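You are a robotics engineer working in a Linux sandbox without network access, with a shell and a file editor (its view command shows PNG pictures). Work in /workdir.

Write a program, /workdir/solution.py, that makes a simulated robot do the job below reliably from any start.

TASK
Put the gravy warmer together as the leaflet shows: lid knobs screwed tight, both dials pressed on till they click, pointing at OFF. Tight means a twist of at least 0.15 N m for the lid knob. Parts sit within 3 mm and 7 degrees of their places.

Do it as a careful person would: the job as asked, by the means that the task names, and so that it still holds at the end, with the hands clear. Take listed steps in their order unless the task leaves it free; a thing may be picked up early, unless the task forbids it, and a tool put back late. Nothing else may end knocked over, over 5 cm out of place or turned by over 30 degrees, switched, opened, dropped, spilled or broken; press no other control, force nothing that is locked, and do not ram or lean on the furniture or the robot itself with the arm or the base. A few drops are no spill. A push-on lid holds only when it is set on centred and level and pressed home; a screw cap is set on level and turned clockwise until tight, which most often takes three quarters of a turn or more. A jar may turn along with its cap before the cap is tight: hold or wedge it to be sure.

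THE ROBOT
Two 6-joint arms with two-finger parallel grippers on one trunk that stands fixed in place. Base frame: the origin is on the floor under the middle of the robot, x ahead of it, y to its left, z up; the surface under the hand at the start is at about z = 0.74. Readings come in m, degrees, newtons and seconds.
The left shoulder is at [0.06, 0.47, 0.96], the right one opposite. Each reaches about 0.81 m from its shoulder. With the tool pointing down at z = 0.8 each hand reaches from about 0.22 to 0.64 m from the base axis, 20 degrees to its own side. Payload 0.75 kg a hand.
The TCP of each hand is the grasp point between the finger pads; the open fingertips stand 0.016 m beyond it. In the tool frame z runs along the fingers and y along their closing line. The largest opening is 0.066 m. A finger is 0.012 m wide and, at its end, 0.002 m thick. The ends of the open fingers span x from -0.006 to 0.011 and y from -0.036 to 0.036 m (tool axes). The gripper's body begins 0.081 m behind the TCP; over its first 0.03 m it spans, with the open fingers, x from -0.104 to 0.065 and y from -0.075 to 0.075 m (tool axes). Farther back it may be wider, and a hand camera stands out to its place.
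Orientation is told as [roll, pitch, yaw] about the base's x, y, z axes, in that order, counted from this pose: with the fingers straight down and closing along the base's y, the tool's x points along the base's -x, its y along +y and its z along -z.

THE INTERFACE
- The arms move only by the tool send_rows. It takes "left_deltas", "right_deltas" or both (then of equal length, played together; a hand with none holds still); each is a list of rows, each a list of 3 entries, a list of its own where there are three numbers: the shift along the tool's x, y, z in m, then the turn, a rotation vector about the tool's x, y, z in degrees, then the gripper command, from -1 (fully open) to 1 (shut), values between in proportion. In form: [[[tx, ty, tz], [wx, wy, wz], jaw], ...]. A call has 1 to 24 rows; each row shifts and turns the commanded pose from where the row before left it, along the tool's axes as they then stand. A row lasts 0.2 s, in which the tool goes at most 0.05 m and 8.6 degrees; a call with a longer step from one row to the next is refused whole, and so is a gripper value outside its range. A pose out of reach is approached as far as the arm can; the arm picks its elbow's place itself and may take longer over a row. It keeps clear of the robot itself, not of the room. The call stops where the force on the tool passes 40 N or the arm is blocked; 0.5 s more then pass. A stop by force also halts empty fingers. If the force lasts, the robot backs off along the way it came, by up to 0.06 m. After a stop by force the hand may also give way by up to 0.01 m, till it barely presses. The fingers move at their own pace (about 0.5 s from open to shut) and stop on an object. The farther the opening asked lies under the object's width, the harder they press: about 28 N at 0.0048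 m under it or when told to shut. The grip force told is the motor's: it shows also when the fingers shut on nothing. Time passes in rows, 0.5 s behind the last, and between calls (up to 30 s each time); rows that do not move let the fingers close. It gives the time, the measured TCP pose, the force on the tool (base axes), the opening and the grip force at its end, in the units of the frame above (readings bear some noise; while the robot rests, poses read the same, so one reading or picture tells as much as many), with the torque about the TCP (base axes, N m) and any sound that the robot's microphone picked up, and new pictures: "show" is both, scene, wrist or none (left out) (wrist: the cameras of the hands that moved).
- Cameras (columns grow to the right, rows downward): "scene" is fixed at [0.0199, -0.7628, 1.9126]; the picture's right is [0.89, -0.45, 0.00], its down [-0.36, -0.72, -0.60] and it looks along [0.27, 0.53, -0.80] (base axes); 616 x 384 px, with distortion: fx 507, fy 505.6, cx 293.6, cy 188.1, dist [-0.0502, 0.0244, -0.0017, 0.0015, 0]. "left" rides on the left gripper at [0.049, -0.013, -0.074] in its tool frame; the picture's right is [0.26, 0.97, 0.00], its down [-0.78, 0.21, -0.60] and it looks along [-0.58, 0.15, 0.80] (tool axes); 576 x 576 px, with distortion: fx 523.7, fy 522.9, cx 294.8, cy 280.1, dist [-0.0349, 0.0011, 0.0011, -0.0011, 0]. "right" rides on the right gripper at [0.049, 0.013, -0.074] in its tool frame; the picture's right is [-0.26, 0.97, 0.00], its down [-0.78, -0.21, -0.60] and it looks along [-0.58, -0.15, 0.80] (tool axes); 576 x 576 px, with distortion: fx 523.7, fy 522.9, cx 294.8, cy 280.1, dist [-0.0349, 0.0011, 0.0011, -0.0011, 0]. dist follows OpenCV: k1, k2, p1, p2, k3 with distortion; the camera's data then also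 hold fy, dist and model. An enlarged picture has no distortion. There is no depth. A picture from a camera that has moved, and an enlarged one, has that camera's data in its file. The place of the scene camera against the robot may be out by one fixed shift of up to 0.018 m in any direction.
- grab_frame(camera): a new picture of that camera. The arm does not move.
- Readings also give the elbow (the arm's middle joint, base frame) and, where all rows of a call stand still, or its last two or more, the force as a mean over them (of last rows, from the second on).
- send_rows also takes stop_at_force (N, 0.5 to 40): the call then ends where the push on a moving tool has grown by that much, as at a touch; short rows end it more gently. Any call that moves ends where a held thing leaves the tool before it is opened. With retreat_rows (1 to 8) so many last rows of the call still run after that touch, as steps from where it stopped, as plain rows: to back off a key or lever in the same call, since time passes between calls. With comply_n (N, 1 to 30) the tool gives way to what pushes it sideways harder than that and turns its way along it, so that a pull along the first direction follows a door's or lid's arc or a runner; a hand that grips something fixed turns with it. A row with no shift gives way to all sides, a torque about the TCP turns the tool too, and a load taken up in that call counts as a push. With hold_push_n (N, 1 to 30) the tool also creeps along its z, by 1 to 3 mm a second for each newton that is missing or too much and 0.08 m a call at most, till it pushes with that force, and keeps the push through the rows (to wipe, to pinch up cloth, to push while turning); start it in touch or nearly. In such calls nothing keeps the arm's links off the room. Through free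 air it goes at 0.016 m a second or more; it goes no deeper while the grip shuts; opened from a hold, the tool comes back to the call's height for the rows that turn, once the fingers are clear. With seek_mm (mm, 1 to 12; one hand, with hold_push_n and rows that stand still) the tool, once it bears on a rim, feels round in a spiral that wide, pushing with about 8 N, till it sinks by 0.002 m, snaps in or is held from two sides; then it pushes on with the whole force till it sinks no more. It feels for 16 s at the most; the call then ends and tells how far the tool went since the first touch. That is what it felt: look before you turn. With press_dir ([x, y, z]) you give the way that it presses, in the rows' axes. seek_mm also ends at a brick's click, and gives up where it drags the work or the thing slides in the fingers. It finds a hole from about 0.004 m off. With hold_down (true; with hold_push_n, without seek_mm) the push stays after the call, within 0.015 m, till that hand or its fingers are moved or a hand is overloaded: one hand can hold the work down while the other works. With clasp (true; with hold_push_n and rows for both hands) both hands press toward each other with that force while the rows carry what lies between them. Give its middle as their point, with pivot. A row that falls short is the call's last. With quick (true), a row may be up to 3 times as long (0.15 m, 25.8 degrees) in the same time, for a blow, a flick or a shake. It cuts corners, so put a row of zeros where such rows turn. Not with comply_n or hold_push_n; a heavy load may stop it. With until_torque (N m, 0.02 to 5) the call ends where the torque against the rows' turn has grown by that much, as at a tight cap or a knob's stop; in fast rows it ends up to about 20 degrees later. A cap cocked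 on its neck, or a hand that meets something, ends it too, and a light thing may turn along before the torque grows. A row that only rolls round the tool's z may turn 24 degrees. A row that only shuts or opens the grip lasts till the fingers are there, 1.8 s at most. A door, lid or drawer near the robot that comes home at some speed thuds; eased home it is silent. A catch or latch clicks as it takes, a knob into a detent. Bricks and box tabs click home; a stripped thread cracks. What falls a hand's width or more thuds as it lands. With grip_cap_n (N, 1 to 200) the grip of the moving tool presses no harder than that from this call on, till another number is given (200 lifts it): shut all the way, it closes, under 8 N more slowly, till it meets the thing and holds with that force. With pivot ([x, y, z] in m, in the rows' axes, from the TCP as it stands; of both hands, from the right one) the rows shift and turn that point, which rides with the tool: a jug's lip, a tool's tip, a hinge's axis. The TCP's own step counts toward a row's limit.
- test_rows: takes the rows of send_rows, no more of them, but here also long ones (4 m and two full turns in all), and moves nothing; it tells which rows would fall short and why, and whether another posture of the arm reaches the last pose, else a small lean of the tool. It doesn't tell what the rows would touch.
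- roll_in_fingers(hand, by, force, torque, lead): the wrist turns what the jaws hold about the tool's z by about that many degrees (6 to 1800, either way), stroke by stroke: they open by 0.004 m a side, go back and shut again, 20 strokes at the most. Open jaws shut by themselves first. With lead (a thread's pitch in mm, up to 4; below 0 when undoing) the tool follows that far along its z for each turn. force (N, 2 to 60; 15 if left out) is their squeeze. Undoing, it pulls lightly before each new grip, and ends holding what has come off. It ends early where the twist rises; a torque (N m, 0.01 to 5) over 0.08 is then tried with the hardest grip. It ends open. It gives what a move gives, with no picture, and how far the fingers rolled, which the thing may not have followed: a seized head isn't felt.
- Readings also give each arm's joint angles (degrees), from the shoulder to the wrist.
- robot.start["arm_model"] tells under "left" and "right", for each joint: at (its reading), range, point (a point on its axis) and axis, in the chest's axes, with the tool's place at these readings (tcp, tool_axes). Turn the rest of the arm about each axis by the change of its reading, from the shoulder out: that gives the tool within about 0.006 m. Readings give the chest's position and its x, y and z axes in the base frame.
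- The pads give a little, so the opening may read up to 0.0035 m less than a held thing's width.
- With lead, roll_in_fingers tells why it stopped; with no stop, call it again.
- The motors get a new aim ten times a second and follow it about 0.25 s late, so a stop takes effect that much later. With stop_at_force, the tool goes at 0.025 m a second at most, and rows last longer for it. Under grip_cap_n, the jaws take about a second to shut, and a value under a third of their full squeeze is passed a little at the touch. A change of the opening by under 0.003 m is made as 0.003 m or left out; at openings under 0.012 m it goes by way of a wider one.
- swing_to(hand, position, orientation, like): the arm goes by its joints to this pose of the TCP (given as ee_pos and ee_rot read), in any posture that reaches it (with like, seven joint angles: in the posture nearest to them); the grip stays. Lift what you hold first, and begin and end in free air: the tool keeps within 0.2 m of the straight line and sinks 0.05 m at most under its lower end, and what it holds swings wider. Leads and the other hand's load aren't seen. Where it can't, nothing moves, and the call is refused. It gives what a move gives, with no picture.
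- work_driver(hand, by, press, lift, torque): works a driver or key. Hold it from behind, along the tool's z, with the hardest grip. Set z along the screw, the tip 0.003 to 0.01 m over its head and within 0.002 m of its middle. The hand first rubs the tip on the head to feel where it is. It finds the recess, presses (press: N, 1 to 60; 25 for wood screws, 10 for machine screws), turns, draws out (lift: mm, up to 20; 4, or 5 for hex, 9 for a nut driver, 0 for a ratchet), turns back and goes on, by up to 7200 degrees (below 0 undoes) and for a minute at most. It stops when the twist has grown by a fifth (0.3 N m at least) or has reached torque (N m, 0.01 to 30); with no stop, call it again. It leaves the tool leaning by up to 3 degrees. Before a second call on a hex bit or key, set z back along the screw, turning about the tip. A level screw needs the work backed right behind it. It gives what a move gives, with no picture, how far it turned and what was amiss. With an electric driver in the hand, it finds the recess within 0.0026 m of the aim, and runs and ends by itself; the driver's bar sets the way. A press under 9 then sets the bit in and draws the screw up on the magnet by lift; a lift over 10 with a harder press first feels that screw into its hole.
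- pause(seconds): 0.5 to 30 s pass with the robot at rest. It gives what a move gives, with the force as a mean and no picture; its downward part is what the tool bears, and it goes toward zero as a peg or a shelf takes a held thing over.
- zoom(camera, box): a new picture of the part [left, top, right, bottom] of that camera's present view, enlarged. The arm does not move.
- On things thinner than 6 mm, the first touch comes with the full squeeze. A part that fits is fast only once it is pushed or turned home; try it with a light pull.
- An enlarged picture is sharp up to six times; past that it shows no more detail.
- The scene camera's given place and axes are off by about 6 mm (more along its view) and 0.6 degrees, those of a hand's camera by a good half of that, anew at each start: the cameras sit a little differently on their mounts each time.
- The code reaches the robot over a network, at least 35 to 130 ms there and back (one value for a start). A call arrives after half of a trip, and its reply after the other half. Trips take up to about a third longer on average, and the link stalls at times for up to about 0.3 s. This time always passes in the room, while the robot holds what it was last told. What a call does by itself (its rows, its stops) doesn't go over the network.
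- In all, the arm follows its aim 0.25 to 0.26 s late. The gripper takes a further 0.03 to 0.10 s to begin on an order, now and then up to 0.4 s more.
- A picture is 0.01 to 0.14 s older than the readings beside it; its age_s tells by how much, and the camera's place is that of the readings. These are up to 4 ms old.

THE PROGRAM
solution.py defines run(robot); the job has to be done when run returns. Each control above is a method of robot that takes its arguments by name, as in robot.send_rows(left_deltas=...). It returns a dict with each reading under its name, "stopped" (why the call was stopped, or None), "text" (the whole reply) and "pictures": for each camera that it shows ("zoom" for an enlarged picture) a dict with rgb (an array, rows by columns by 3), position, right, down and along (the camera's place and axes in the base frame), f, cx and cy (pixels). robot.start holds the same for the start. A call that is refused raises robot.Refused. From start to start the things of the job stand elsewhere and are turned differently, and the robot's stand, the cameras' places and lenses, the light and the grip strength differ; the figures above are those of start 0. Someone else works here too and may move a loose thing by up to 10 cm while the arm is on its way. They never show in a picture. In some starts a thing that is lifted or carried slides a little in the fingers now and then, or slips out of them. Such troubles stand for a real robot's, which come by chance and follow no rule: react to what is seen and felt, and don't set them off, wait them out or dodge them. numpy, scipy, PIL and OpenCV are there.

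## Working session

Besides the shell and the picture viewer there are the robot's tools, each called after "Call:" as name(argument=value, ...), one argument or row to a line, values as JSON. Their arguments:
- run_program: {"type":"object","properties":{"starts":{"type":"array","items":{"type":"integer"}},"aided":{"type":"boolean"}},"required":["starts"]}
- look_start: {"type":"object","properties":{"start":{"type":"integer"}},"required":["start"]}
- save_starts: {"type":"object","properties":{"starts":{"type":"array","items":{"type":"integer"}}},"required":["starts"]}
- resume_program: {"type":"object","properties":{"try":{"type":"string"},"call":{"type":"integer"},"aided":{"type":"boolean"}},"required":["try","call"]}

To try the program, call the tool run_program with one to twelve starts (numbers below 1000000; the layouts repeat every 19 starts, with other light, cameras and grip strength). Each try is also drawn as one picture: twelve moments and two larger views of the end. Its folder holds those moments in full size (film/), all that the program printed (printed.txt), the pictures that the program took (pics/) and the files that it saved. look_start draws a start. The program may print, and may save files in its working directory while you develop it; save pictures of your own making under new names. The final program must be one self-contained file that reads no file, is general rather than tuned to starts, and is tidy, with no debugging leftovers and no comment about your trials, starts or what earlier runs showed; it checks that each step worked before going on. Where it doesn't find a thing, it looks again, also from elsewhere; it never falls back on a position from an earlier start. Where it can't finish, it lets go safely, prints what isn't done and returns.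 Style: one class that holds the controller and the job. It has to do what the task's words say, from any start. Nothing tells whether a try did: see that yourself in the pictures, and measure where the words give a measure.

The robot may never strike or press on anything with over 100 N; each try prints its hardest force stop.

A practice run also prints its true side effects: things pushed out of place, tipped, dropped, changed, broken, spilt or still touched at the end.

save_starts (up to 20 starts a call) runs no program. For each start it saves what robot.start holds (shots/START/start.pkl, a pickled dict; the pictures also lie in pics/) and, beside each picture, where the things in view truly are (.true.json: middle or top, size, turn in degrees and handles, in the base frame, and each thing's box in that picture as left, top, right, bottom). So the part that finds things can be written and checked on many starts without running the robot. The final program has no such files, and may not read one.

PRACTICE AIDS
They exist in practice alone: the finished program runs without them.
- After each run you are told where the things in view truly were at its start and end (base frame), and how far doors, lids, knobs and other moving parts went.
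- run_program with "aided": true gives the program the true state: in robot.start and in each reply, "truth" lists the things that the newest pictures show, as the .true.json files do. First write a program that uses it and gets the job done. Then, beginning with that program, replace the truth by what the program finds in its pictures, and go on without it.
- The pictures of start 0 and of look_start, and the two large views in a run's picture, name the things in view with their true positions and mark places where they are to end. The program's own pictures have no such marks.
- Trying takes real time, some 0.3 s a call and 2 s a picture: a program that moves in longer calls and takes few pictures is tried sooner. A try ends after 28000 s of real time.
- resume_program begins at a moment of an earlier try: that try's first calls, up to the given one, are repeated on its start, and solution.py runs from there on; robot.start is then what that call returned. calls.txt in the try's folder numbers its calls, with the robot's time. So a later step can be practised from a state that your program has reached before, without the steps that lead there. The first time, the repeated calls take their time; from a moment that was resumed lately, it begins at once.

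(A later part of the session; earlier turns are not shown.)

```bash
cd /workdir && cat src/c_things.py src/d_motion.py
```

```text
# ---------------------------------------------------------------- the things of the job

TABLE, BOARD, DECK = 740.0, 752.0, 822.0        # heights of the table, a board and the warmer's top
CLUTTER = 800.0                                 # height assumed for anything else that lies on the table
WORK_AREA = (170, -700), (820, 700)
MAP_CELL = 4.0
MAP = level_grid(TABLE + 8, (-200, -840), (1480, 840), MAP_CELL)
WARMER_HALF = np.array([150.0, 97.5, 41.0])
BOARD_HALF = np.array([150.0, 110.0, 6.0])
LEAFLET_HALF = np.array([96.5, 210.0, 132.5])
PLATE_HALF = np.array([34.85, 24.85, 0.0])

# Places on the warmer's top for the red and the cream crock's side. OFF lies toward +y of a dial.
SIDES = ('red', 'cream')
WELLS = [np.array([x, 22.9, 0.0]) for x in (-75.0, 75.0)]
SHAFTS = [np.array([x, -71.0, 0.0]) for x in (-75.0, 75.0)]
PLATES = [np.array([x, -69.0, 0.0]) for x in (-75.0, 75.0)]
WELL_RADIUS = 56.4
CORNERS = np.array([[-1, -1, 0], [1, -1, 0], [1, 1, 0], [-1, 1, 0], [-1, -1, 0]])
WARMER_EDGES = np.vstack([polyline(plate + CORNERS * PLATE_HALF, 2.0) for plate in PLATES]
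                         + [moved(shift(*well), circle(WELL_RADIUS, 0, 70)) for well in WELLS])

# The kinds of part in the leaflet's order. base: what it is set on; seat: its foot's height above the warmer's top when
# it is let go; sinks: how much lower it ends; entry: how far above the seat it first meets its base; grip: radius and
# height at which the fingers take it; width: of what they then hold; match: the share of its edges that has to show.
KINDS = {
    'dial': Record(base=None, seat=2.0, sinks=1.5, entry=9, grip=(0, 8.5, 3.5), width=29.5, weight=0, match=0.62, shape=lathe(
        (0, 13), (3.2, 13), (3.2, 1), (4.2, 0), (16, 0), (15, 16), (13.5, 17.5), (0, 17.5))),
    'crock': Record(base=None, seat=-47.0, sinks=5, entry=51, grip=(52, 56, 0), width=10.0, weight=3, match=0.36, shape=lathe(
        (0, 0), (52.7, 0), (54, 64.7), (60.5, 64.7), (61.2, 74.6), (60.3, 76), (56.9, 76), (55.5, 67.1), (49.4, 67.1),
        (48.1, 8.4), (44.1, 4.3), (0, 4.3))),
    'lid': Record(base='crock', seat=16.0, sinks=0, entry=11, grip=(0, 18, 1.5), width=17.0, weight=1, match=0.5, shape=lathe(
        (0, 10), (50, 2), (50, 0), (52.8, 0), (54, 6.1), (49.8, 7.3), (49.7, 7.1), (9, 13.5), (9, 22), (8, 23), (3, 23),
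        (3, 40.4), (2, 41.4), (0, 41.4))),
    'collar': Record(base='lid', seat=38.5, sinks=0, entry=19, grip=(0, 5, 2.5), width=26.5, weight=0, match=0.62, shape=lathe(
        (3.5, 1), (4.6, 0), (14, 0), (14, 8), (12, 10), (3.5, 10), (3.5, 1))),
    'knob': Record(base='collar', seat=52.5, sinks=4, entry=5, grip=(0, 17, 1.5), width=32.3, weight=0, match=0.55, shape=lathe(
        (0, 9), (3.2, 9), (3.2, 1), (4.2, 0), (11, 0), (11, 8), (17, 12), (17, 22), (14, 25), (0, 26))),
}
TIGHT = 0.18            # N m beyond the arm's own friction
STROKE = 130            # the longest turn in one grip; in a longer one the fingers creep down
CROCK_ROLL = 17.0       # the fingers' slant at which a crock hangs level by its wall
REGRASP = 5.0           # the cost of setting a part down on its way
LEANS = np.arange(-45, 56, 5)
STEEP_LEANS = np.arange(70, 311, 15)
SPINS = np.array([turn(z=spin) for spin in range(0, 360, 10)])
SLACK = 20.0            # how much wider than a part the fingers open for it

# How far from its known pose a part is searched for: in lean, sideways and in height.
CLOSE, NEAR, SLIPPED, FAR = (1.3, 1.8, 1.5), (2.0, 2.5, 1.5), (10.0, 4.0, 4.0), (9.0, 8.0, 7.0)

# Where the hands look from, as azimuth, radius, lean and height.
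WARMER_LOOKOUTS = ((-46, 380, 3, 1130), (-60, 380, 0, 1120), (-30, 400, 5, 1120), (-53, 300, 5, 1150), (-38, 330, 0, 1150))
TABLE_LOOKOUTS = ((-50, 200, -20, 1100), (-30, 280, -10, 1140), (-26, 440, 0, 1140), (-2, 400, -10, 1100),
                  (6, 240, -20, 1100))


def holds(part):
    """The ways to hold a part, as its pose in the tool frame, and what each costs for a poor view of its seat."""
    radius, middle, rise = KINDS[part.kind].grip
    leans = LEANS if tilt(part.pose) < 60 else np.r_[LEANS, wrap(STEEP_LEANS)]
    ways, tools = list(product(sorted({-radius, radius}), leans)), []
    for aside, lean in ways:
        height = middle + np.interp(abs(lean), (0, 55, 125, 180), (rise, rise + 1.2, -rise - 1.2, -rise))
        tools.append(shift(0, aside, height) @ turn(x=-np.sign(aside) * CROCK_ROLL) @ hand_pose(0, lean)
                     @ shift(-FINGERTIPS[0], 0, -12))
    return np.linalg.inv(tools), np.array([min(1, 0.4 * ((lean - 15) / 40) ** 2) for _, lean in ways])


def middle_of(part):
    return apply(part.pose, KINDS[part.kind].shape.middle)


def leeway(pose, point, lean, sideways, height):
    """The covariance of a round thing's twist if it may lean about one of its points, and that point may stray."""
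    def strayed(v):
        return untwist(inverse(pose) @ shift(*v[3:]) @ pose @ shift(*point) @ turn(*v[:3]) @ shift(*-point))

    slopes = jacobian(strayed, np.zeros(6))
    return slopes @ variances(lean, lean, 0.01, sideways, sideways, height) @ slopes.T


def rest_poses(kind, view, spot, ground):
    """The poses, with their leeway, in which a part seen toward a spot may lie on the ground; upright comes first."""
    shape = KINDS[kind].shape
    leans = ((0, 1), (33, 6), (90, 8), (180, 1)) if shape.radius < 30 else ((0, 1), (13, 5))
    for lean, count in leans:
        for azimuth in np.arange(count) * 360 / count:
            pose = turn(z=azimuth) @ turn(y=lean) @ shift(*-shape.middle)
            level = UP * (ground - cage(shape, pose)[:, 2].min())
            pose = shift(*on_plane(view, project(view, spot), level)) @ pose
            yield pose, leeway(pose, shape.middle, 1.5 if count == 1 else min(12, lean / 2), 3 + shape.radius / 7, 7)


def colour_logs(rgb):
    return np.moveaxis(np.log(rgb.astype(np.float32) + 6), -1, 0)


def redness(rgb):
    red, green, blue = colour_logs(rgb)
    return red - green - 0.6 * np.maximum(0, green - blue)


def wood_colours(view):
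    """Three layers: a tint that is high on wood however it is lit, a hue that is lower on a board, the clear view."""
    red, green, blue = colour_logs(cv2.GaussianBlur(view.rgb.astype(np.float32), (0, 0), 1.2))
    tint = np.maximum(0, red - blue - 2.5 * np.maximum(0, red - 2 * green + blue))
    return np.dstack([tint, (red - green) / np.maximum(red - blue, 0.1), view.clear])


def odd_spots(view, radius, z, least):
    """Places at this height where a patch of that radius stands out from the wood round it, clearest first."""
    places = level_grid(z, *WORK_AREA, radius / 5)
    flat = sample(wood_colours(view), project(view, places))
    tint, _, clear = cv2.GaussianBlur(flat, (0, 0), 1.3).transpose(2, 0, 1)
    steps = np.round(circle(7.3, 0, 12)[:, :2]).astype(int)
    ring = np.sort([np.roll(np.where(clear > 0.9, tint, 0), step, (0, 1)) for step in steps], axis=0)
    inner = cv2.dilate(tint, cv2.getStructuringElement(cv2.MORPH_ELLIPSE, (5, 5)))
    score = cv2.GaussianBlur(np.maximum(0, ring[:8] - inner).mean(0) * (clear > 0.99), (0, 0), 1.0)
    peaks = (score > least) & (score == cv2.dilate(score, np.ones((11, 11))))
    return places[peaks][np.argsort(-score[peaks])]


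def dark_plates(view):
    """Poses at which the plane of the warmer's top shows a dark rectangle of a dial plate's size, best first."""
    image = np.dstack([np.log(view.rgb.mean(2) + 10), view.clear]).astype(np.float32)
    places = level_grid(DECK, (140, -320), (820, 360), 2.0)
    flat = sample(image, project(view, places))
    return rectangles(flat[..., 0], flat[..., 1], places, PLATE_HALF, 6)[:3]


def pointer_turn(view, pose):
    """The angle from a dial's y axis to its red pointer, or None if it does not show in full."""
    angles, radii = np.arange(-180, 180, 0.5), np.arange(5, 12.1, 0.5)
    rays = np.c_[-np.sin(np.radians(angles)), np.cos(np.radians(angles)), 0 * angles]
    pixels = project(view, apply(pose, rays[:, None] * radii[:, None] + [0, 0, 17.85]))
    red, clear = redness(sample(view.rgb, pixels)), sample(view.clear, pixels) > 0
    red = (red - np.median(red)) * clear
    profile = ndimage.gaussian_filter1d(red.mean(1), 8, mode='wrap')
    off = wrap(angles - angles[profile.argmax()])[:, None]
    aside = np.radians(abs(off)) * radii
    bar = (red > 0.5 * profile.max()) & (aside < 4)
    width = np.radians(bar.sum(0) / 2) * radii
    whole = (width > 2.3) & (width < 5.5) & (clear | (aside > 3)).all(0)
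    if profile.max() < 0.25 or whole.sum() < 5:
        return None
    return angles[profile.argmax()] + np.median((bar * off).sum(0)[whole] / bar.sum(0)[whole])


def wood_from_above(view):
    return sample(wood_colours(view), project(view, MAP))


def map_table(sheets, known):
    """Finds the boards, the leaflet's stand, the table's extent and other clutter; known(points) tells what is none."""
    places, (tints, hues, clear) = MAP, np.moveaxis(np.array(sheets), -1, 0)
    unknown = ~np.array([known(row) for row in places])
    tints, seen = tints * (clear > 0.99), (clear > 0.99).any(0)
    tint = tints.max(0)
    wooden = tints > 0.55 * np.percentile(tint[seen], 85)
    hue = (hues * wooden).sum(0) / np.maximum(1, wooden.sum(0))
    wood = ndimage.binary_opening(wooden.any(0), iterations=3)
    labels = ndimage.label(wood)[0]
    areas, table = np.bincount(labels[wood]), np.zeros(wood.shape, np.uint8)
    cv2.fillConvexPoly(table, cv2.convexHull(np.argwhere(areas[labels.T] > areas.max() / 6)), 1)
    boards = [rectangles(hue, wood * (side * places[..., 1] > 0), places, BOARD_HALF, 2)[0] for side in (1, -1)]
    leaflet = rectangles(tint, table * unknown, places, LEAFLET_HALF, 3)[0]
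    leaflet = leaflet @ turn(z=180 * (leaflet[0, 0] < 0)) @ shift(-LEAFLET_HALF[0]) @ turn(y=12)
    boxes = [(board @ shift(z=-2), BOARD_HALF) for board in boards]
    boxes.append((leaflet @ shift(*LEAFLET_HALF * [1, 0, 1]), LEAFLET_HALF))
    clutter = ndimage.binary_opening(table & seen & ~wood & unknown, iterations=7)
    return Record(boxes=boxes, clutter=ndimage.distance_transform_edt(~clutter) * MAP_CELL,
                  inland=ndimage.distance_transform_edt(table) * MAP_CELL)


def read_map(layer, points):
    cells = np.clip((points[..., :2] - MAP[0, 0, :2]) / MAP_CELL + 0.5, 0, len(layer) - 1).astype(int)
    return layer[cells[..., 1], cells[..., 0]]


# ---------------------------------------------------------------- controller and job

Setback = RuntimeWarning        # raised where a step did not work out; the job then looks again and retries it


class WarmerAssembly:
    """Drives both arms and assembles the warmer."""

    def __init__(self, robot):
        self.robot = robot
        self.rng = np.random.default_rng(0)
        self.arms = [self.new_arm('left', 1, 0), self.new_arm('right', -1, 12)]
        # Estimated together: for each arm six joint offsets and the camera's seat, then the warmer's place and yaw.
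        self.state = np.r_[np.zeros(24), 0, 0, DECK, 0]
        self.doubt = variances(*[0.8, 0.6, 0.8, 2, 1.5, 2.5, 0.3, 0.3, 0.3, 3, 3, 3.5] * 2, 1, 1, 0.3, 1)
        # A part's pose is None while it is missing; its station is the side of the warmer that it has been given to.
        self.parts = [Record(kind=kind, index=index, pose=None, station=None, pointer_seen=False, fast=False,
                             lost_at=None, stance=None, twists=[]) for kind in KINDS for index in (0, 1)]
        self.table = None
        self.sounds = []
        self.snags = []         # tool poses at which the present step has met setbacks
        self.read(robot.start)
        for arm in self.arms:
            arm.command = arm.q

    def new_arm(self, name, side, index):
        start = self.robot.start
        model, picture = start['arm_model'][name], start['pictures'][name]
        arm = Record(name=name, side=side, offsets=slice(index, index + 6), seat=slice(index + 6, index + 12),
                     shoulder=np.round((np.array(model['point'][1]) + start['chest position']) * 1000),
                     signs=np.array([-side, 1, 1, -side, 1, -side]),
                     lens=Record(focal=picture['f'], centre=np.array([picture['cx'], picture['cy']])),
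                     jaw=-1.0, command=None, bias=np.zeros(6), drag=np.zeros(6), load=None, hold=None, parked=True)
        camera = shift(*picture['position'] * 1000)
        camera[:3, :3] = np.c_[picture['right'], picture['down'], picture['along']]
        arm.mount = twist(untwist(inverse(forward(arm, np.delete(model['at'], 2) * arm.signs)) @ camera))
        return arm

    # ------------------------------------------------------------ readings and true poses

    def read(self, reply):
        for arm in self.arms:
            q = np.delete(reply[arm.name + '_joint angles'], 2) * arm.signs
            point = forward(arm, q)[:3, 3]
            slopes = motion_per_joint(arm, q, point)[3:]
            miss = np.array(reply[arm.name + '_ee_pos']) * 1000 - point
            arm.q = q + slopes.T @ np.linalg.solve(slopes @ slopes.T + 8 * np.eye(3), miss)
            arm.width = reply[arm.name + '_width'] * 1000
            arm.force, arm.torque = np.array(reply[arm.name + '_wrist_force']), np.array(reply[arm.name + '_torque'])
            if arm.load:
                arm.load.pose = self.tool(arm) @ arm.hold
        self.sounds.append(str(reply.get('heard')))
        return reply

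    def other(self, arm):
        return self.arms[arm is self.arms[0]]

    def tool(self, arm):
        return forward(arm, arm.q + self.state[arm.offsets])

    def camera_mount(self, arm, state=None):
        return arm.mount @ twist((self.state if state is None else state)[arm.seat])

    def warmer(self, state=None):
        x, y, z, yaw = (self.state if state is None else state)[24:]
        return shift(x, y, z) @ turn(z=yaw)

    def readings_for(self, arm, poses):
        """The joint readings at which the tool truly has these poses."""
        return joints_for(arm, np.asarray(poses)) - self.state[arm.offsets]

    def revise(self, state):
        """Takes over a new estimate; what lies on the warmer goes along with it."""
        for part in self.lying():
            if self.on_warmer(part.pose):
                part.pose = self.warmer(state) @ inverse(self.warmer()) @ part.pose
        self.state = state

    # ------------------------------------------------------------ room to move

    def lying(self, but=None):
        """The parts whose place is known and that are in no hand."""
        return [part for part in self.parts
                if part.pose is not None and part is not but and all(part is not arm.load for arm in self.arms)]

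    def on_warmer(self, pose):
        return (abs((inverse(self.warmer()) @ pose)[:2, 3]) < WARMER_HALF[:2]).all() and pose[2, 3] > BOARD + 12

    def boxes(self):
        boxes = [(self.warmer() @ shift(z=-WARMER_HALF[2]), WARMER_HALF), (np.eye(4), CART_HALF)]
        return boxes + self.table.boxes if self.table else boxes

    def gaps(self, points, parts):
        """How far points are from the table, from each fixed thing on it and from each of some parts."""
        gaps = [points[..., 2] - TABLE] + [box_gap(pose, half, points) for pose, half in self.boxes()]
        for well in apply(self.warmer(), WELLS):
            inward = WELL_RADIUS + 16 - norm((points - well)[..., :2], axis=-1)
            gaps[1] = np.maximum(gaps[1], np.minimum(inward, points[..., 2] - well[2] + 10))
        if self.table:
            aside = read_map(self.table.clutter, points)
            gaps.append(np.hypot(aside, np.maximum(0, points[..., 2] - CLUTTER)))
        return np.array(gaps + [lathe_gap(KINDS[p.kind].shape, apply(inverse(p.pose), points)) for p in parts])

    def crowding(self, arm, tools, points, margins, parts):
        """For each tool pose, the cost of its points and the forearm coming nearer to things than their margins."""
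        q = np.radians(joints_for(arm, tools)).T
        along = np.c_[np.sin(q[1] + q[2]) * np.cos(q[0]), np.sin(q[1] + q[2]) * np.sin(q[0]), np.cos(q[1] + q[2])]
        forearm = apply_each(tools, -HAND * UP[None]) - np.arange(0, 200, 60)[:, None] * along[:, None] - 45 * UP
        margins = np.r_[np.broadcast_to(margins, len(points)), np.full(4, 20.0)]
        points = np.hstack([apply_each(tools, points), forearm])
        gaps = self.gaps(points, parts)
        if self.other(arm).load:
            gaps[0] = np.minimum(gaps[0], box_gap(self.tool(self.other(arm)) @ shift(z=-110), [130, 130, 200], points))
        room = (gaps / margins).min(-1)
        return (10 * np.maximum(0, 1 - room) ** 2 + 0.5 * np.exp(-np.maximum(room, 0) / 1.5)).sum(0)

    def pose_costs(self, arm, tools, width, margin, parts):
        """How awkward each tool pose is, for the joints and for room; infinite where it cannot be reached."""
        costs, points = strain(self.readings_for(arm, tools)), hand_points(width)
        reached = np.isfinite(costs)
        if reached.any():
            margins = margin + np.minimum(12, 0.13 * (16 - points[:, 2]))
            costs[reached] += self.crowding(arm, tools[reached], points, margins, parts)
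        for snag in self.snags:
            costs += 2 * np.exp(-(((tools - snag) / [0.6, 0.6, 0.6, 90]) ** 2).sum((1, 2)))
        return costs

    # ------------------------------------------------------------ motion

    @staticmethod
    def lead(arm, q, sense=0.0, push=0.0):
        """How far the command has to lead the readings for joints that move in that sense, or rest where it is 0.

        push is the force with which the fingertips are to bear down; a held part's weight is allowed for.
        """
        push -= KINDS[arm.load.kind].weight if arm.load else 0
        levers = np.degrees(motion_per_joint(arm, q, apply(forward(arm, q), FINGERTIPS))[5]) / 1000
        middle, half = friction_band(q)
        return middle + arm.bias + sense * (half + arm.drag) - push * levers / JOINT_STIFFNESS

    def take_over(self, arm):
        """Sets the arm's command outright to where it rests, so that the rows after it start from a known one."""
        command = arm.q + self.lead(arm, arm.q)
        pose = forward(arm, command)
        angles = Rotation.from_matrix((pose @ FINGERS_DOWN)[:3, :3]).as_euler('xyz', degrees=True)
        with suppress(self.robot.Refused):
            self.read(self.robot.swing_to(hand=arm.name, position=(pose[:3, 3] / 1000).tolist(),
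                                          orientation=angles.tolist(), like=np.insert(command * arm.signs, 2, 0).tolist()))
            arm.command = command

    def send(self, arm, commands):
        """Plays joint commands as rows, slowly where the elbow is stretched: there its drag reads as a large force."""
        rows, pose = [], forward(arm, arm.command)
        for q in commands:
            whole = untwist(inverse(pose) @ forward(arm, q))
            elbow_pace = 0.9 + 0.16 * max(0, min(q[2], arm.command[2]) - 38)
            count = int(max(norm(whole[:3]) / 7.8, norm(whole[3:]) / 45.0, abs(q - arm.command)[2] / elbow_pace)) + 1
            for between in np.linspace(arm.command, q, count + 1)[1:]:
                step = untwist(inverse(pose) @ forward(arm, between))
                rows.append([(step[3:] / 1000).tolist(), step[:3].tolist(), arm.jaw])
                pose = forward(arm, between)
            arm.command = q
        for first in range(0, len(rows), 24):
            try:
                reply = self.read(self.robot.send_rows(**{arm.name + '_deltas': rows[first:first + 24]}))
                trouble = reply['stopped'] or 'out of reach' in reply['text'] and 'out of reach'
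            except self.robot.Refused as refusal:
                trouble = refusal
            if trouble:
                arm.command = arm.q
                self.take_over(arm)
                raise Setback(f'the {arm.name} arm was stopped: {trouble}')

    def follow(self, arm, path, push=0.0):
        """Leads the joints along a path of readings, and learns their friction from where a free move ends."""
        commands, first = [], arm.q
        sense = np.tanh(3 * (self.lead(arm, first, push=push) - self.lead(arm, first)))
        for before, q in zip([path[0] if push else first] + list(path), path):
            sense = np.where(abs(q - before) > 0.01, np.sign(q - before), sense)
            if not commands:
                commands.append(before + self.lead(arm, before, 0.8 * sense, 0.8 * push))
            commands.append(q + self.lead(arm, q, sense, push))
        self.send(arm, commands)
        if not push:
            steady = (abs(arm.q - first) > 1.0) & (sense * (path[-1] - path[len(path) // 2]) > 0.3)
            miss = steady * np.clip(path[-1] - arm.q, -0.5, 0.5) * 0.08
            arm.bias, arm.drag = arm.bias + miss, np.maximum(arm.drag + sense * miss, -0.5 * friction_band(first)[1])

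    def glide(self, arm, pose, pace=12.0, push=0.0):
        """Moves the tool along a straight line, as far as the joints allow; pace is the longest step of a row."""
        start, first = self.tool(arm), arm.q
        whole = untwist(inverse(start) @ pose)
        shares = eased(max(norm(whole[3:]), 5 * norm(whole[:3])) / pace)
        path = self.readings_for(arm, [blend(start, pose, share) for share in shares]).clip(JOINT_LOW, JOINT_HIGH)
        if abs(np.diff(np.r_[[first], path], axis=0)).max() > 30:
            raise Setback(f'the {arm.name} arm cannot go straight there')
        self.follow(arm, path, push)

    def settle(self, arm, pose, point=FINGERTIPS, within=(1.0, 1.5)):
        """Nudges single joints until a point of the tool is near enough its place: (sideways, in height)."""
        goal, boost, last = apply(pose, point), np.zeros(6), np.zeros(6)
        weights = np.r_[np.full(3, 0.5), 1 / within[0], 1 / within[0], 1 / within[1]]
        for leniency in (1, 1, 1, 1.2, 1.4, 1.6, 1.9, 2.2, 2.6, 3, 3, 3):
            tool = self.tool(arm)
            miss = np.r_[untwist(pose @ inverse(tool))[:3], goal - apply(tool, point)] * weights
            if max(norm(miss[:3]), norm(miss[3:5]), abs(miss[5])) < leniency:
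                return
            slopes, choices = motion_per_joint(arm, arm.q + self.state[arm.offsets], goal) * weights[:, None], []
            for free in ([0, 4], [0], [4], [1], [0, 1], [1, 4], [0, 1, 4], [0, 3, 4, 5], [0, 1, 3, 4, 5], range(6)):
                step, some = np.zeros(6), slopes[:, free]
                step[free] = np.linalg.solve(some.T @ some + 0.05 * np.eye(len(free)), some.T @ miss)
                fuss = (step != 0) @ [0.1, 0.2, 0.6, 0.1, 0.1, 0.05]
                choices.append((norm(slopes @ step - miss) ** 2 + fuss, step))
            step = min(choices, key=lambda choice: choice[0])[1]
            sense, before = np.sign(step), arm.q
            boost = np.where(sense == last, boost, 0)
            self.send(arm, [arm.q + step + self.lead(arm, arm.q, 0.9 * sense) + sense * boost])
            stuck = sense * (arm.q - before) < 0.4 * abs(step)
            boost, last = np.where(stuck, boost + [0.05, 0.12, 0.12, 0.12, 0.1, 0.12], boost / 2), sense
        raise Setback(f'the {arm.name} hand does not get to its place')

    def set_jaws(self, arm, width):
        """Opens or shuts the fingers while the joints rest without strain."""
        rest = arm.q + self.lead(arm, arm.q)
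        self.send(arm, [rest])
        arm.jaw = float(np.clip(1 - 2 * width / OPENING, -1, 1))
        self.send(arm, [rest] * 2)

    def arch(self, arm, goal, top):
        """The corners of a way to some readings that first rises to a height, as far as the arm can."""
        ends = np.array([forward(arm, q) for q in (arm.q, goal)])
        ends[:, 2, 3] = np.maximum(ends[:, 2, 3], top)
        return np.array([arm.q, *joints_for(arm, ends).clip(JOINT_LOW, JOINT_HIGH), goal])

    def fly(self, arm, pose):
        """Takes the tool to a pose by the lowest arch that keeps clear of everything."""
        goal, points = self.readings_for(arm, pose).clip(JOINT_LOW, JOINT_HIGH), hand_points(arm.width)
        if arm.load:
            points = np.r_[points, cage(KINDS[arm.load.kind].shape, arm.hold)]
        choices, level = [], max(pose[2, 3], self.tool(arm)[2, 3])
        for rise in (-300, 0, 35, 70, 110, 160, 220):
            corners = self.arch(arm, goal, level + rise)
            path = np.vstack([np.linspace(a, b, int(1.5 * rows_between(arm, a, b)) + 2)[1:]
                              for a, b in zip(corners, corners[1:])])
            tools = np.array([forward(arm, q + self.state[arm.offsets]) for q in path])
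            costs = self.crowding(arm, tools, points, 30.0, self.lying())
            choices.append((np.maximum(0, costs - 1.5).sum() + max(0, rise + 35) / 50, corners))
            if costs.max() < 1.5:
                break
        corners = min(choices, key=lambda choice: choice[0])[1]
        slowness = 1 + 0.3 * KINDS[arm.load.kind].weight if arm.load else 1
        legs = [a + eased(slowness * rows_between(arm, a, b))[:, None] * (b - a)
                for a, b in zip(corners, corners[1:]) if abs(b - a).max() > 0.1]
        arm.parked = False
        for leg in legs:
            self.follow(arm, leg)

    def travel(self, arm, pose):
        """Parks the other arm, unless that holds a part, and takes the tool to a pose."""
        if not self.other(arm).load:
            self.park(self.other(arm))
        self.fly(arm, pose)

    def approach(self, arm, pose):
        """Travels to a pose in free air from which fine work begins."""
        self.travel(arm, pose)
        self.take_over(arm)

    def park(self, arm):
        if not arm.parked:
            self.fly(arm, hand_pose(0, 0, [330, arm.shoulder[1], 1050]))
            arm.parked = True

    def withdraw(self, arm):
        """Draws the fingers back and up from what they are round."""
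        self.glide(arm, backed(self.tool(arm)))
```

```bash
cd /workdir && cat src/e_looking.py
```

```text
    # ------------------------------------------------------------ looking

    def look(self, arm, point=None, radius=None):
        """A picture of the arm's camera, enlarged to so much round a point if one is given."""
        view = Record(arm=arm, q=arm.q, width=arm.width, pose=self.tool(arm) @ self.camera_mount(arm), **vars(arm.lens))
        box = np.array([0, 0, FRAME, FRAME])
        if point is not None:
            half = np.clip(1.1 * view.focal * radius / norm(point - view.pose[:3, 3]), 56, FRAME / 2)
            middle = np.clip(project(view, point), half, FRAME - half)
            box = np.r_[middle - half, middle + half]
        picture = self.robot.zoom(camera=arm.name, box=[int(round(b)) for b in box])['pictures']['zoom']
        view.rgb = np.ascontiguousarray(picture['rgb'])
        view.focal, view.centre = np.float32(picture['f']), np.float32([picture['cx'], picture['cy']])
        hidden = sum(hull_mask(view, apply(self.tool(hand), finger_points(solid, side, hand.width)))
                     for hand in self.arms if hand is arm or hand.load for solid in FINGER_SOLIDS for side in (1, -1))
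        view.clear = cv2.erode((hidden == 0).astype(np.uint8), np.ones((11, 11)), borderValue=0)
        return prepare_edges(view)

    def face(self, arm, point, distance, aside=0.0, lean=0.0, but=None):
        """Brings the camera to a clear view of a point, about that far off, that far round it and with that lean."""
        ray = unit(np.r_[((294, 200) - arm.lens.centre) / arm.lens.focal, 1])
        ways = np.array(list(product(range(-75, 76, 15), range(-30, 41, 10), (1.0, 1.3, 1.7))))
        tools = np.array([hand_pose(heading(point - arm.shoulder) + azimuth, tip, point)
                          @ shift(*-apply(self.camera_mount(arm), ray * distance * scale)) for azimuth, tip, scale in ways])
        costs = self.pose_costs(arm, tools, arm.width, 35.0, self.lying())
        costs += (((ways - [aside, lean, 1]) / [45, 25, 0.4]) ** 2).sum(1)
        eyes = (tools @ self.camera_mount(arm))[:, :3, 3]
        sights = point + np.linspace(30, distance, 20)[:, None] * unit(eyes - point)[:, None]
        costs += 6 * np.clip(1 - self.gaps(sights, self.lying(but))[1:].min((0, 2)) / 16, 0, 1)
        if costs.min() > 25:
            raise Setback(f'the {arm.name} camera has no view of {point.round()}')
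        self.travel(arm, tools[costs.argmin()])

    def learn(self, predict, slack, view, model, least, rounds=1):
        """Fits a model whose pose in the camera follows from the state, and corrects the state by what is found.

        slack is the covariance of what the state cannot explain. Tells whether the model was there.
        """
        expected = predict(self.state)
        slopes = jacobian(lambda state: untwist(inverse(expected) @ predict(state)), self.state)
        spread = slopes @ self.doubt @ slopes.T + slack
        fit = fit_pose(view, model, view.pose @ expected, spread, self.rng, rounds)
        if fit.match < least or fit.hits < 50:
            return False
        gain = self.doubt @ slopes.T @ np.linalg.inv(spread)
        self.revise(self.state + gain @ untwist(inverse(view.pose @ expected) @ fit.pose))
        self.doubt = self.doubt - gain @ (spread - fit.spread) @ gain.T
        return True

    def calibrate_camera(self, arm, views):
        """Finds how the camera sits on the hand from the open fingers, which stand still in all its pictures."""
        view = Record(**vars(views[0]))
        view.rgb, view.clear = np.mean([v.rgb for v in views], axis=0), np.pad(np.ones((FRAME - 8,) * 2, np.uint8), 4)
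        edges = np.vstack([polyline(finger_points(FINGER_OUTLINE, side, view.width), 1.0) for side in (1, -1)])
        return self.learn(lambda state: inverse(self.camera_mount(arm, state)), variances(*[0.05] * 3, *[0.1] * 3),
                          prepare_edges(view), lambda eye: edges, 0.7, rounds=2)

    def unscreened(self, edges, pose, eye, but=None):
        """Those edges of a thing at a pose that no other part hides from the eye, which is given in its frame."""
        for part in self.parts:
            if part is not but and part.pose is not None and norm((part.pose - pose)[:3, 3]) < 220:
                local = inverse(part.pose) @ pose
                edges = edges[~screened(KINDS[part.kind].shape, apply(local, edges[:, :3]), apply(local, eye))]
        return edges

    # ------------------------------------------------------------ the warmer

    def warmer_edges(self, eye):
        return self.unscreened(WARMER_EDGES, self.warmer(), eye)

    def sight_warmer(self, view, rounds=1):
        """Corrects the calibration and the warmer's place by its top; False if that is not where it should be."""
        arm = view.arm

        def camera(state):
            return forward(arm, view.q + state[arm.offsets]) @ self.camera_mount(arm, state)

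        in_camera = inverse(camera(self.state)) @ self.warmer()
        wobble = jacobian(lambda v: untwist(inverse(in_camera) @ twist(v) @ in_camera), np.zeros(6))
        slack = wobble @ variances(0.15, 0.15, 0.2, 0.5, 0.5, 0.5) @ wobble.T
        found = self.learn(lambda state: inverse(camera(state)) @ self.warmer(state), slack, view, self.warmer_edges,
                           0.55, rounds)
        view.pose = camera(self.state)
        return found

    def spot_warmer(self, view):
        """Searches a whole picture for the warmer; tells whether it shows there beyond doubt."""
        for guess in dark_plates(view):
            fits = []
            for plate, pose in product(PLATES, (guess, guess @ turn(z=180))):
                if not self.table or angle_between(pose[:3, 0], self.warmer()[:3, 0]) <= 90:
                    fit = fit_pose(view, lambda eye: moved(shift(*-plate), self.warmer_edges(eye + plate)), pose,
                                   variances(2.5, 2.5, 4, 8, 8, 10), self.rng, rounds=2)
                    fits.append((fit, apply(fit.pose, -plate)))
            (best, middle), (second, _) = sorted(fits, key=lambda item: -item[0].hits)[:2]
            if best.match > 0.6 and best.hits > max(120, second.hits + 35):
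                middle = on_plane(view, project(view, middle), UP * DECK)
                self.revise(np.r_[self.state[:24], middle, heading(best.pose[:3, 0])])
                self.doubt[24:, 24:] += variances(15, 15, 0, 4)
                return self.sight_warmer(view, rounds=3)
        return False

    def stand_at(self, arm, azimuth, radius, lean, z):
        """Goes to a lookout, given from the arm's shoulder with the azimuth counted away from the other arm."""
        azimuth *= arm.side
        self.travel(arm, hand_pose(azimuth, lean, arm.shoulder * [1, 1, 0] + apply(turn(z=azimuth), [radius, 0, z])))

    def find_warmer(self, arms):
        for arm, lookout in product(arms, WARMER_LOOKOUTS):
            self.stand_at(arm, *lookout)
            view = self.look(arm)
            if self.sight_warmer(view, rounds=3) or self.spot_warmer(view):
                return view
        raise Setback('the warmer is nowhere to be seen')

    def check_warmer(self, arm, point, distance, aside=0.0, lean=0.0):
        """Looks at a point of the warmer to see where it stands now, and searches for it if it has been moved."""
        for turned in (0, -35, 35):
            self.face(arm, apply(self.warmer(), point), distance, aside + turned, lean)
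            view = self.look(arm)
            if self.sight_warmer(view, rounds=2):
                return view
            if not self.spot_warmer(view):
                self.find_warmer([arm])
        raise Setback('the warmer does not show from near by')

    # ------------------------------------------------------------ the parts

    def fit_part(self, view, kind, pose, spread, but=None, rounds=1):
        def model(eye):
            edges = outline(KINDS[kind].shape, eye)
            if self.on_warmer(pose):
                edges = edges[(apply(pose, edges[:, :3])[:, 2] > DECK) | (norm(edges[:, :2], axis=1) < 50)]
            return self.unscreened(edges, pose, eye, but) if but else edges

        fit = fit_pose(view, model, pose, spread, self.rng, rounds)
        fit.kind, fit.good = kind, fit.match > KINDS[kind].match and fit.hits > 40
        return fit

    def adopt(self, part, view, pose):
        """Records a part's pose as seen in a view, a dial's with its pointer along y."""
        angle = pointer_turn(view, pose) if part.kind == 'dial' else None
        part.pose, part.pointer_seen = pose @ turn(z=angle or 0), angle is not None
        for arm in self.arms:
            if arm.load is part:
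                arm.hold = inverse(self.tool(arm)) @ part.pose

    def measure(self, arm, part, *ranges):
        """Corrects a part's pose from where the camera is, searching wider while the fit is poor; False if it is gone."""
        kind, fits = KINDS[part.kind], []
        pivot = apply(inverse(arm.hold), FINGERTIPS) if arm.load is part else kind.shape.middle
        for lean, stray, height in ranges:
            view = self.look(arm, middle_of(part), kind.shape.size / 2 + 2.5 * stray + 4)
            fit = self.fit_part(view, part.kind, part.pose, leeway(part.pose, pivot, lean, stray, height), part, rounds=2)
            fit.view, fit.moved = view, norm(apply(fit.pose, kind.shape.middle) - middle_of(part))
            if fit.good or fit.hits > 40 and fit.match > 0.8 * kind.match and fit.moved < 1.5:
                fits.append(fit)
            if fit.good and fit.match > 0.55:
                break
        if fits:
            best = max(fits, key=lambda fit: fit.match - min(0.05, 0.01 * fit.moved))
            self.adopt(part, best.view, best.pose)
        return bool(fits)

    def identify(self, view, kinds, spot, ground):
        """The best fit of a part of these kinds lying toward a spot, or None."""
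        fits, tries = [], [[(kind, *way) for way in rest_poses(kind, view, spot, ground)] for kind in kinds]
        for ways in zip(*tries):
            fits += [fit for fit in (self.fit_part(view, *way) for way in ways) if fit.good]
            if any(fit.match > 1.3 * KINDS[fit.kind].match for fit in fits):
                break
        return max(fits, key=lambda fit: fit.hits * fit.match, default=None)

    def register(self, view, fit):
        """Decides which part has been found: one that was missing, or else the nearest of its kind, which was moved."""
        if fit.kind == 'crock':
            rim = project(view, apply(fit.pose, circle(57, 74, 60)[:, :3]))
            red = np.median(redness(sample(view.rgb, rim))[sample(view.clear, rim) > 0]) > 0.35
            parts = [part for part in self.parts if part.kind == 'crock' and (part.index == 0) == red]
        else:
            parts = [part for part in self.parts if part.kind == fit.kind]

        def unlikelihood(part):
            return 25 if part.pose is None else norm((part.pose - fit.pose)[:3, 3]) + 1000 * self.on_warmer(part.pose)

        part = min(parts, key=unlikelihood)
        if unlikelihood(part) < 150:
            self.adopt(part, view, fit.pose)

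    def notice(self, arm, keenness=1.0):
        """Takes a wide picture, and a close one of each spot on the wood that no known thing accounts for."""
        view = self.look(arm)
        for kinds, radius, z, least in ((('lid', 'crock'), 58, 780, 0.11), (('dial', 'collar', 'knob'), 15, 757, 0.22)):
            for spot in odd_spots(view, radius, z, least / keenness)[:10]:
                sight = spot + np.arange(-25, 400, 5)[:, None] * unit(view.pose[:3, 3] - spot)
                if self.gaps(sight[sight[:, 2] > BOARD + 5], self.lying()).min() > 4 and all(
                        norm(sight - middle_of(part), axis=1).min() > 15 for part in self.lying()):
                    close = self.look(arm, spot, 1.3 * radius + 20)
                    fit = self.identify(close, kinds, spot, (TABLE + BOARD) / 2)
                    if fit:
                        self.register(close, fit)
        return view

    def nearer_arm(self, point):
        return min(self.arms, key=lambda arm: norm(point - arm.shoulder))

    def search(self, part):
        """If a part is missing, looks for it where it was lost and then all over the table."""
        near = self.warmer()[:3, 3] if part.lost_at is None else part.lost_at
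        places = [near] + sorted((np.array([x, y, BOARD]) for x in (330, 490, 650) for y in np.linspace(-520, 520, 7)),
                                 key=lambda place: norm(place - near))
        for aside, place in product((0, 50, -50), places):
            if part.pose is not None:
                return
            arm = self.nearer_arm(place)
            self.face(arm, np.r_[place[:2], BOARD], 380, aside, -20)
            self.notice(arm, keenness=1.7)
        raise Setback(f'a {part.kind} is nowhere to be seen')

    def examine(self, arm, part):
        """Takes a close look at a part, from other sides too if need be; if it is gone, finds it again."""
        shape, last = KINDS[part.kind].shape, middle_of(part)
        for aside, lean in ((0, 0), (45, 10), (-45, 10)):
            self.face(arm, last, 170 + 2 * shape.radius, aside, lean, part)
            if self.measure(arm, part, NEAR, FAR):
                return
            known, part.pose = part.pose, None
            self.notice(arm)
            if part.pose is not None:
                raise Setback(f'the {part.kind} is not where it was')
            part.pose = known
        part.pose, part.lost_at = None, last
        raise Setback(f'the {part.kind} is not where it was')

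    def survey(self):
        """Calibrates each arm on the warmer, finds the parts and maps what else is on the table."""
        sheets = []
        for arm in self.arms:
            self.take_over(arm)
            arm.parked = False
            self.park(arm)
        for arm in self.arms:
            backdrops = []
            for lookout in WARMER_LOOKOUTS[2::-1] + WARMER_LOOKOUTS[3:]:
                self.stand_at(arm, *lookout)
                backdrops.append(self.look(arm))
                if len(backdrops) >= 3 and self.calibrate_camera(arm, backdrops):
                    break
            else:
                raise Setback(f'the {arm.name} camera does not show its fingers')
            self.find_warmer([arm])
            for distance, aside, lean in ((330, 45, 20), (220, 20, 30), (270, 0, 0), (220, -20, 30), (330, -45, 20)):
                view = self.check_warmer(arm, np.array([0, -35.0, 0]), distance, aside * arm.side, lean)
            sheets.append(wood_from_above(view))
            for lookout in TABLE_LOOKOUTS:
                self.stand_at(arm, *lookout)
                sheets.append(wood_from_above(self.notice(arm)))
        self.table = map_table(sheets, lambda points: self.gaps(points, self.lying())[1:].min(0) < 35)
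```

```bash
cd /workdir && cat src/f_handling.py
```

```text
    # ------------------------------------------------------------ planning

    def entry(self, part, pose):
        """How far straight up or down a part has to go at a pose."""
        return KINDS[part.kind].entry if self.on_warmer(pose) else 6

    def grasps(self, arm, part, pose, ways, lifted=True):
        """Tool poses and their costs for a part at a pose: a row for each way to hold it, a column for each spin."""
        tools = (pose @ SPINS[None] @ np.linalg.inv(ways)[:, None]).reshape(-1, 4, 4)
        parts = self.lying(part) + [Record(kind=part.kind, pose=pose)]
        costs = self.pose_costs(arm, tools, KINDS[part.kind].width + SLACK, 2.5, parts)
        if lifted:
            above = shift(z=self.entry(part, pose) + 25) @ tools
            costs += 0.3 * (1 + KINDS[part.kind].weight) * strain(self.readings_for(arm, above))
        return tools.reshape(len(ways), -1, 4, 4), costs.reshape(len(ways), -1)

    def hold_costs(self, part, pose):
        """The least cost of a part at a pose for each arm and each way to hold it."""
        ways, dislike = holds(part)
        return np.array([self.grasps(arm, part, pose, ways)[1].min(1) + dislike for arm in self.arms])

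    def free_spots(self, part):
        """Level places with room to set a part down, the roomiest first."""
        radius = KINDS[part.kind].shape.radius
        spots = np.array([[x, y, z] for x in range(260, 680, 15) for y in range(-500, 501, 15) for z in (TABLE, BOARD, DECK)])
        feet = spots[:, None] + circle(radius + 8, -3, 12)[:, :3]
        borne = (self.gaps(feet, []).min(0) < 0).all(1) & (read_map(self.table.inland, spots) > radius + 20)
        spots = spots[borne]
        room = np.zeros(len(spots))
        for reach in np.arange(0, radius + 80, 10):
            ring = spots[:, None] + circle(reach, 6 if reach < radius + 35 else 18, 24)[:, :3]
            room += 10 * ((room == reach) & (self.gaps(ring, self.lying(part)).min((0, 2)) > 4))
        chosen = []
        for spot, space in sorted(zip(spots, room), key=lambda item: -item[1]):
            if space > radius + 22 and all(norm(spot - other) > 110 for other in chosen):
                chosen.append(spot)
        if part.kind == 'crock':
            between = apply(self.warmer(), np.linspace(*WELLS, 7)[2:5])
            chosen += [spot for spot in between if all(norm((spot - middle_of(p))[:2]) > 104 for p in self.lying(part))]
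        return chosen

    def route(self, part, seat):
        """The first leg of the easiest way to a seat, by other places if the part must change hands or be righted.

        Returns the whole way's cost, the arm, how it is to hold the part, and where it is to set it down.
        """
        stops = [seat, part.pose]
        costs = [self.hold_costs(part, pose) for pose in stops]
        costs[0][:, holds(part)[0][:, 2, 2] > -0.5] = np.inf        # level fingers leave the camera no view of the seat
        if (costs[0] + costs[1]).min() > REGRASP + 4:
            spots = self.free_spots(part)
            stops += [shift(*spot) for spot in spots]
            if tilt(part.pose) > 60:
                shape = KINDS[part.kind].shape
                near = sorted((spot for spot in spots if spot[2] < DECK), key=lambda spot: norm(spot - middle_of(part)))
                stops += [shift(*spot + UP * shape.radius) @ spin @ turn(y=90) @ shift(*-shape.middle)
                          for spot in near[:3] for spin in SPINS[::4]]
            costs += [self.hold_costs(part, pose) for pose in stops[2:]]
        costs = np.array(costs)
        legs = (costs[:, None] + costs[None]).min((2, 3))
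        onward = np.r_[0, np.full(len(stops) - 1, np.inf)]
        for _ in range(3):
            onward[2:] = (legs + onward).min(1)[2:] + REGRASP
        stop = (legs[1] + onward).argmin()
        arm, way = np.unravel_index((costs[1] + costs[stop]).argmin(), costs[1].shape)
        return legs[1, stop] + onward[stop], self.arms[arm], holds(part)[0][way], stops[stop]

    # ------------------------------------------------------------ picking and placing

    def best_grasp(self, arm, part, pose, hold):
        """The easiest tool pose for a part held that way, and for a dial on its shaft the one that leaves it at OFF."""
        (tools,), (costs,) = self.grasps(arm, part, pose, hold[None])
        if costs.min() > 25:
            raise Setback(f'the {arm.name} arm cannot get at the {part.kind}')
        if part.kind == 'dial' and arm.load:
            costs = costs + [min(1.2, abs(self.off_error(tool @ hold)) / 80) for tool in tools]
        return tools[costs.argmin()]

    def track(self, arm, part, tool):
        """Looks at a part that is just ahead of the fingers, and shifts a tool pose by as much as the part is off."""
        before = middle_of(part)
        if not self.measure(arm, part, CLOSE) or norm(middle_of(part) - before) > 8:
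            raise Setback(f'the {part.kind} is not at the fingers')
        return shift(*middle_of(part) - before) @ tool

    def reach_round(self, arm, part, tool):
        """Brings the open fingers round a part at about that tool pose, checking on the way where the part is."""
        self.set_jaws(arm, KINDS[part.kind].width + SLACK)
        self.approach(arm, backed(tool))
        tool = self.track(arm, part, tool)
        self.glide(arm, tool, 8)
        self.settle(arm, tool if part.kind == 'crock' else self.track(arm, part, tool), within=(1.3, 1.2))

    def close_on(self, arm, part):
        self.set_jaws(arm, 0)
        if abs(arm.width - KINDS[part.kind].width) > 5:
            raise Setback(f'the fingers missed the {part.kind}')

    def measure_load(self, arm):
        """Sees how the part sits in the fingers now."""
        if not self.measure(arm, arm.load, CLOSE, SLIPPED):
            raise Setback(f'the {arm.load.kind} does not show in the fingers')

    def pick(self, arm, part, hold):
        self.reach_round(arm, part, self.best_grasp(arm, part, part.pose, hold))
        self.close_on(arm, part)
        arm.load, arm.hold = part, inverse(self.tool(arm)) @ part.pose
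        self.glide(arm, shift(z=self.entry(part, part.pose) + 18) @ self.tool(arm), 7)
        self.measure_load(arm)

    def base_offset(self, arm, goal):
        """How far the thing under a goal is off its known place, as far as it shows past the held part."""
        kind = KINDS[arm.load.kind]
        view = self.look(arm, goal[:3, 3], 45 + kind.shape.radius)
        base = self.fitted(kind.base, arm.load.station)
        if base and norm((base.pose - goal)[:2, 3]) < 10:
            known = base.pose
            fit = self.fit_part(view, base.kind, known, variances(0.3, 0.3, 0.01, 1.5, 1.5, 1.2), base, rounds=2)
        else:
            under = (inverse(self.warmer()) @ goal)[:3, 3] * [1, 1, 0]
            known = self.warmer() @ shift(*under)
            fit = fit_pose(view, lambda eye: moved(shift(*-under), self.warmer_edges(eye + under)), known,
                           variances(0.3, 0.3, 0.3, 1.5, 1.5, 1.2), self.rng, rounds=2)
        if fit.count > 80 and fit.match < 0.3:
            raise Setback(f'the seat of the {arm.load.kind} is not where it was')
        return (fit.pose - known)[:3, 3] * (fit.match > 0.5 and fit.hits > 40)

    def lower(self, arm, goal, height):
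        """Lowers the held part gently to a height above a goal."""
        for extra in (0, 3):
            self.glide(arm, shift(z=height - extra) @ goal @ inverse(arm.hold), 4, push=2.5)
            if (arm.load.pose - goal)[2, 3] < height + 2:
                break

    def sink(self, arm, goal, height, slack):
        """Lowers the held part and sees whether it has got there, or has caught and stayed behind or tipped."""
        self.lower(arm, goal, height)
        self.measure_load(arm)
        return (arm.load.pose - goal)[2, 3] < height + slack and tilt(arm.load.pose) < 6

    def second_sight(self, arm):
        """Has the idle arm see how a crock hangs over its well; the camera beside the crock does not see its foot."""
        helper = self.other(arm)
        for aside in (0, 25, -25):
            self.check_warmer(helper, WELLS[arm.load.station] + [0, -30, 20], 380, aside)
            if self.measure(helper, arm.load, SLIPPED, FAR):
                break
        self.park(helper)

    def place(self, arm, seat):
        """Sets the held part on a seat on the warmer, steering by sight."""
        part, entry = arm.load, KINDS[arm.load.kind].entry
        goal = self.best_grasp(arm, part, seat, arm.hold) @ arm.hold
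        seat = inverse(self.warmer()) @ goal

        def above(height):
            return shift(z=height) @ goal @ inverse(arm.hold)

        self.approach(arm, above(entry + 32))
        for nudge in ((0, 0), (0, 0), (1.5, 0), (-0.8, 1.3), (-0.8, -1.3)):
            self.measure_load(arm)
            self.glide(arm, above(entry + 17), 8)
            if part.kind == 'crock':
                self.second_sight(arm)
                goal = shift(*nudge) @ self.warmer() @ seat
                self.glide(arm, above(entry + 6), 5)
            else:
                goal = shift(*nudge) @ shift(*self.base_offset(arm, self.warmer() @ seat)) @ self.warmer() @ seat
                self.glide(arm, above(entry + 6), 5)
                self.measure_load(arm)
            self.settle(arm, above(entry + 4.5), arm.hold[:3, 3], (0.7, 2.5))
            if (entry < 12 or self.sink(arm, goal, entry - 9, 4.5)) and self.sink(arm, goal, 0, 2.8):
                return
            self.glide(arm, shift(z=entry + 28 - (part.pose - goal)[2, 3]) @ self.tool(arm), 7)
        raise Setback(f'the {part.kind} does not go down')

    def put_down(self, arm, goal):
        """Leaves the held part at a free spot."""
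        goal = self.best_grasp(arm, arm.load, goal, arm.hold) @ arm.hold
        self.approach(arm, shift(z=35) @ goal @ inverse(arm.hold))
        self.measure(arm, arm.load, CLOSE, SLIPPED)
        self.lower(arm, goal, -1)
        self.let_go(arm)

    def let_go(self, arm):
        self.set_jaws(arm, arm.width + SLACK * (arm.jaw > 0.9))
        arm.load = None
        self.withdraw(arm)
        self.set_jaws(arm, OPENING)

    def bring(self, part):
        """Takes a part to its seat, in as many legs as that needs. Returns the arm, which still holds it there."""
        for _ in range(5):
            _, arm, hold, stop = self.route(part, self.seat(part.kind, part.station))
            final = norm(stop - self.seat(part.kind, part.station)) < 1
            if self.on_warmer(stop):
                stop = inverse(self.warmer()) @ stop
                self.inspect(arm, int(stop[0, 3] > 0), self.fitted(KINDS[part.kind].base, part.station) if final else None)
                stop = self.seat(part.kind, part.station) if final else self.warmer() @ stop
            before = middle_of(part)
            self.examine(arm, part)
            if norm(middle_of(part) - before) < 15:
                self.pick(arm, part, hold)
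                if final:
                    self.place(arm, stop)
                    return arm
                self.put_down(arm, stop)
                self.examine(arm, part)
        raise Setback(f'the {part.kind} did not get to its seat')

    def move_out(self, part):
        """Takes a part from a tight place beside the warmer, where the crocks would leave the hand too little room."""
        costs = self.hold_costs(part, part.pose)
        if box_gap(*self.boxes()[0], middle_of(part)) < 70 and costs.min() > 4:
            stops = [shift(*spot) for spot in self.free_spots(part) if box_gap(*self.boxes()[0], spot) > 70]
            costs = np.array([costs + self.hold_costs(part, stop) for stop in stops])
            stop, arm, way = np.unravel_index(costs.argmin(), costs.shape)
            self.examine(self.arms[arm], part)
            self.pick(self.arms[arm], part, holds(part)[0][way])
            self.put_down(self.arms[arm], stops[stop])

    def recover(self):
        """After a setback: sets down what a hand still holds, and draws the hands clear."""
        for arm in self.arms:
            part = arm.load
            if part:
                self.set_jaws(arm, 0)
                if arm.width < KINDS[part.kind].width / 2:
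                    part.lost_at, part.pose, arm.load = middle_of(part), None, None
            if arm.load:
                self.glide(arm, shift(z=self.entry(part, part.pose) + 10) @ self.tool(arm), 5)
                stops = [shift(*spot) for spot in self.free_spots(part)]
                self.put_down(arm, min(stops, key=lambda stop: self.grasps(arm, part, stop, arm.hold[None])[1].min()))
            elif not arm.parked:
                self.let_go(arm)
```

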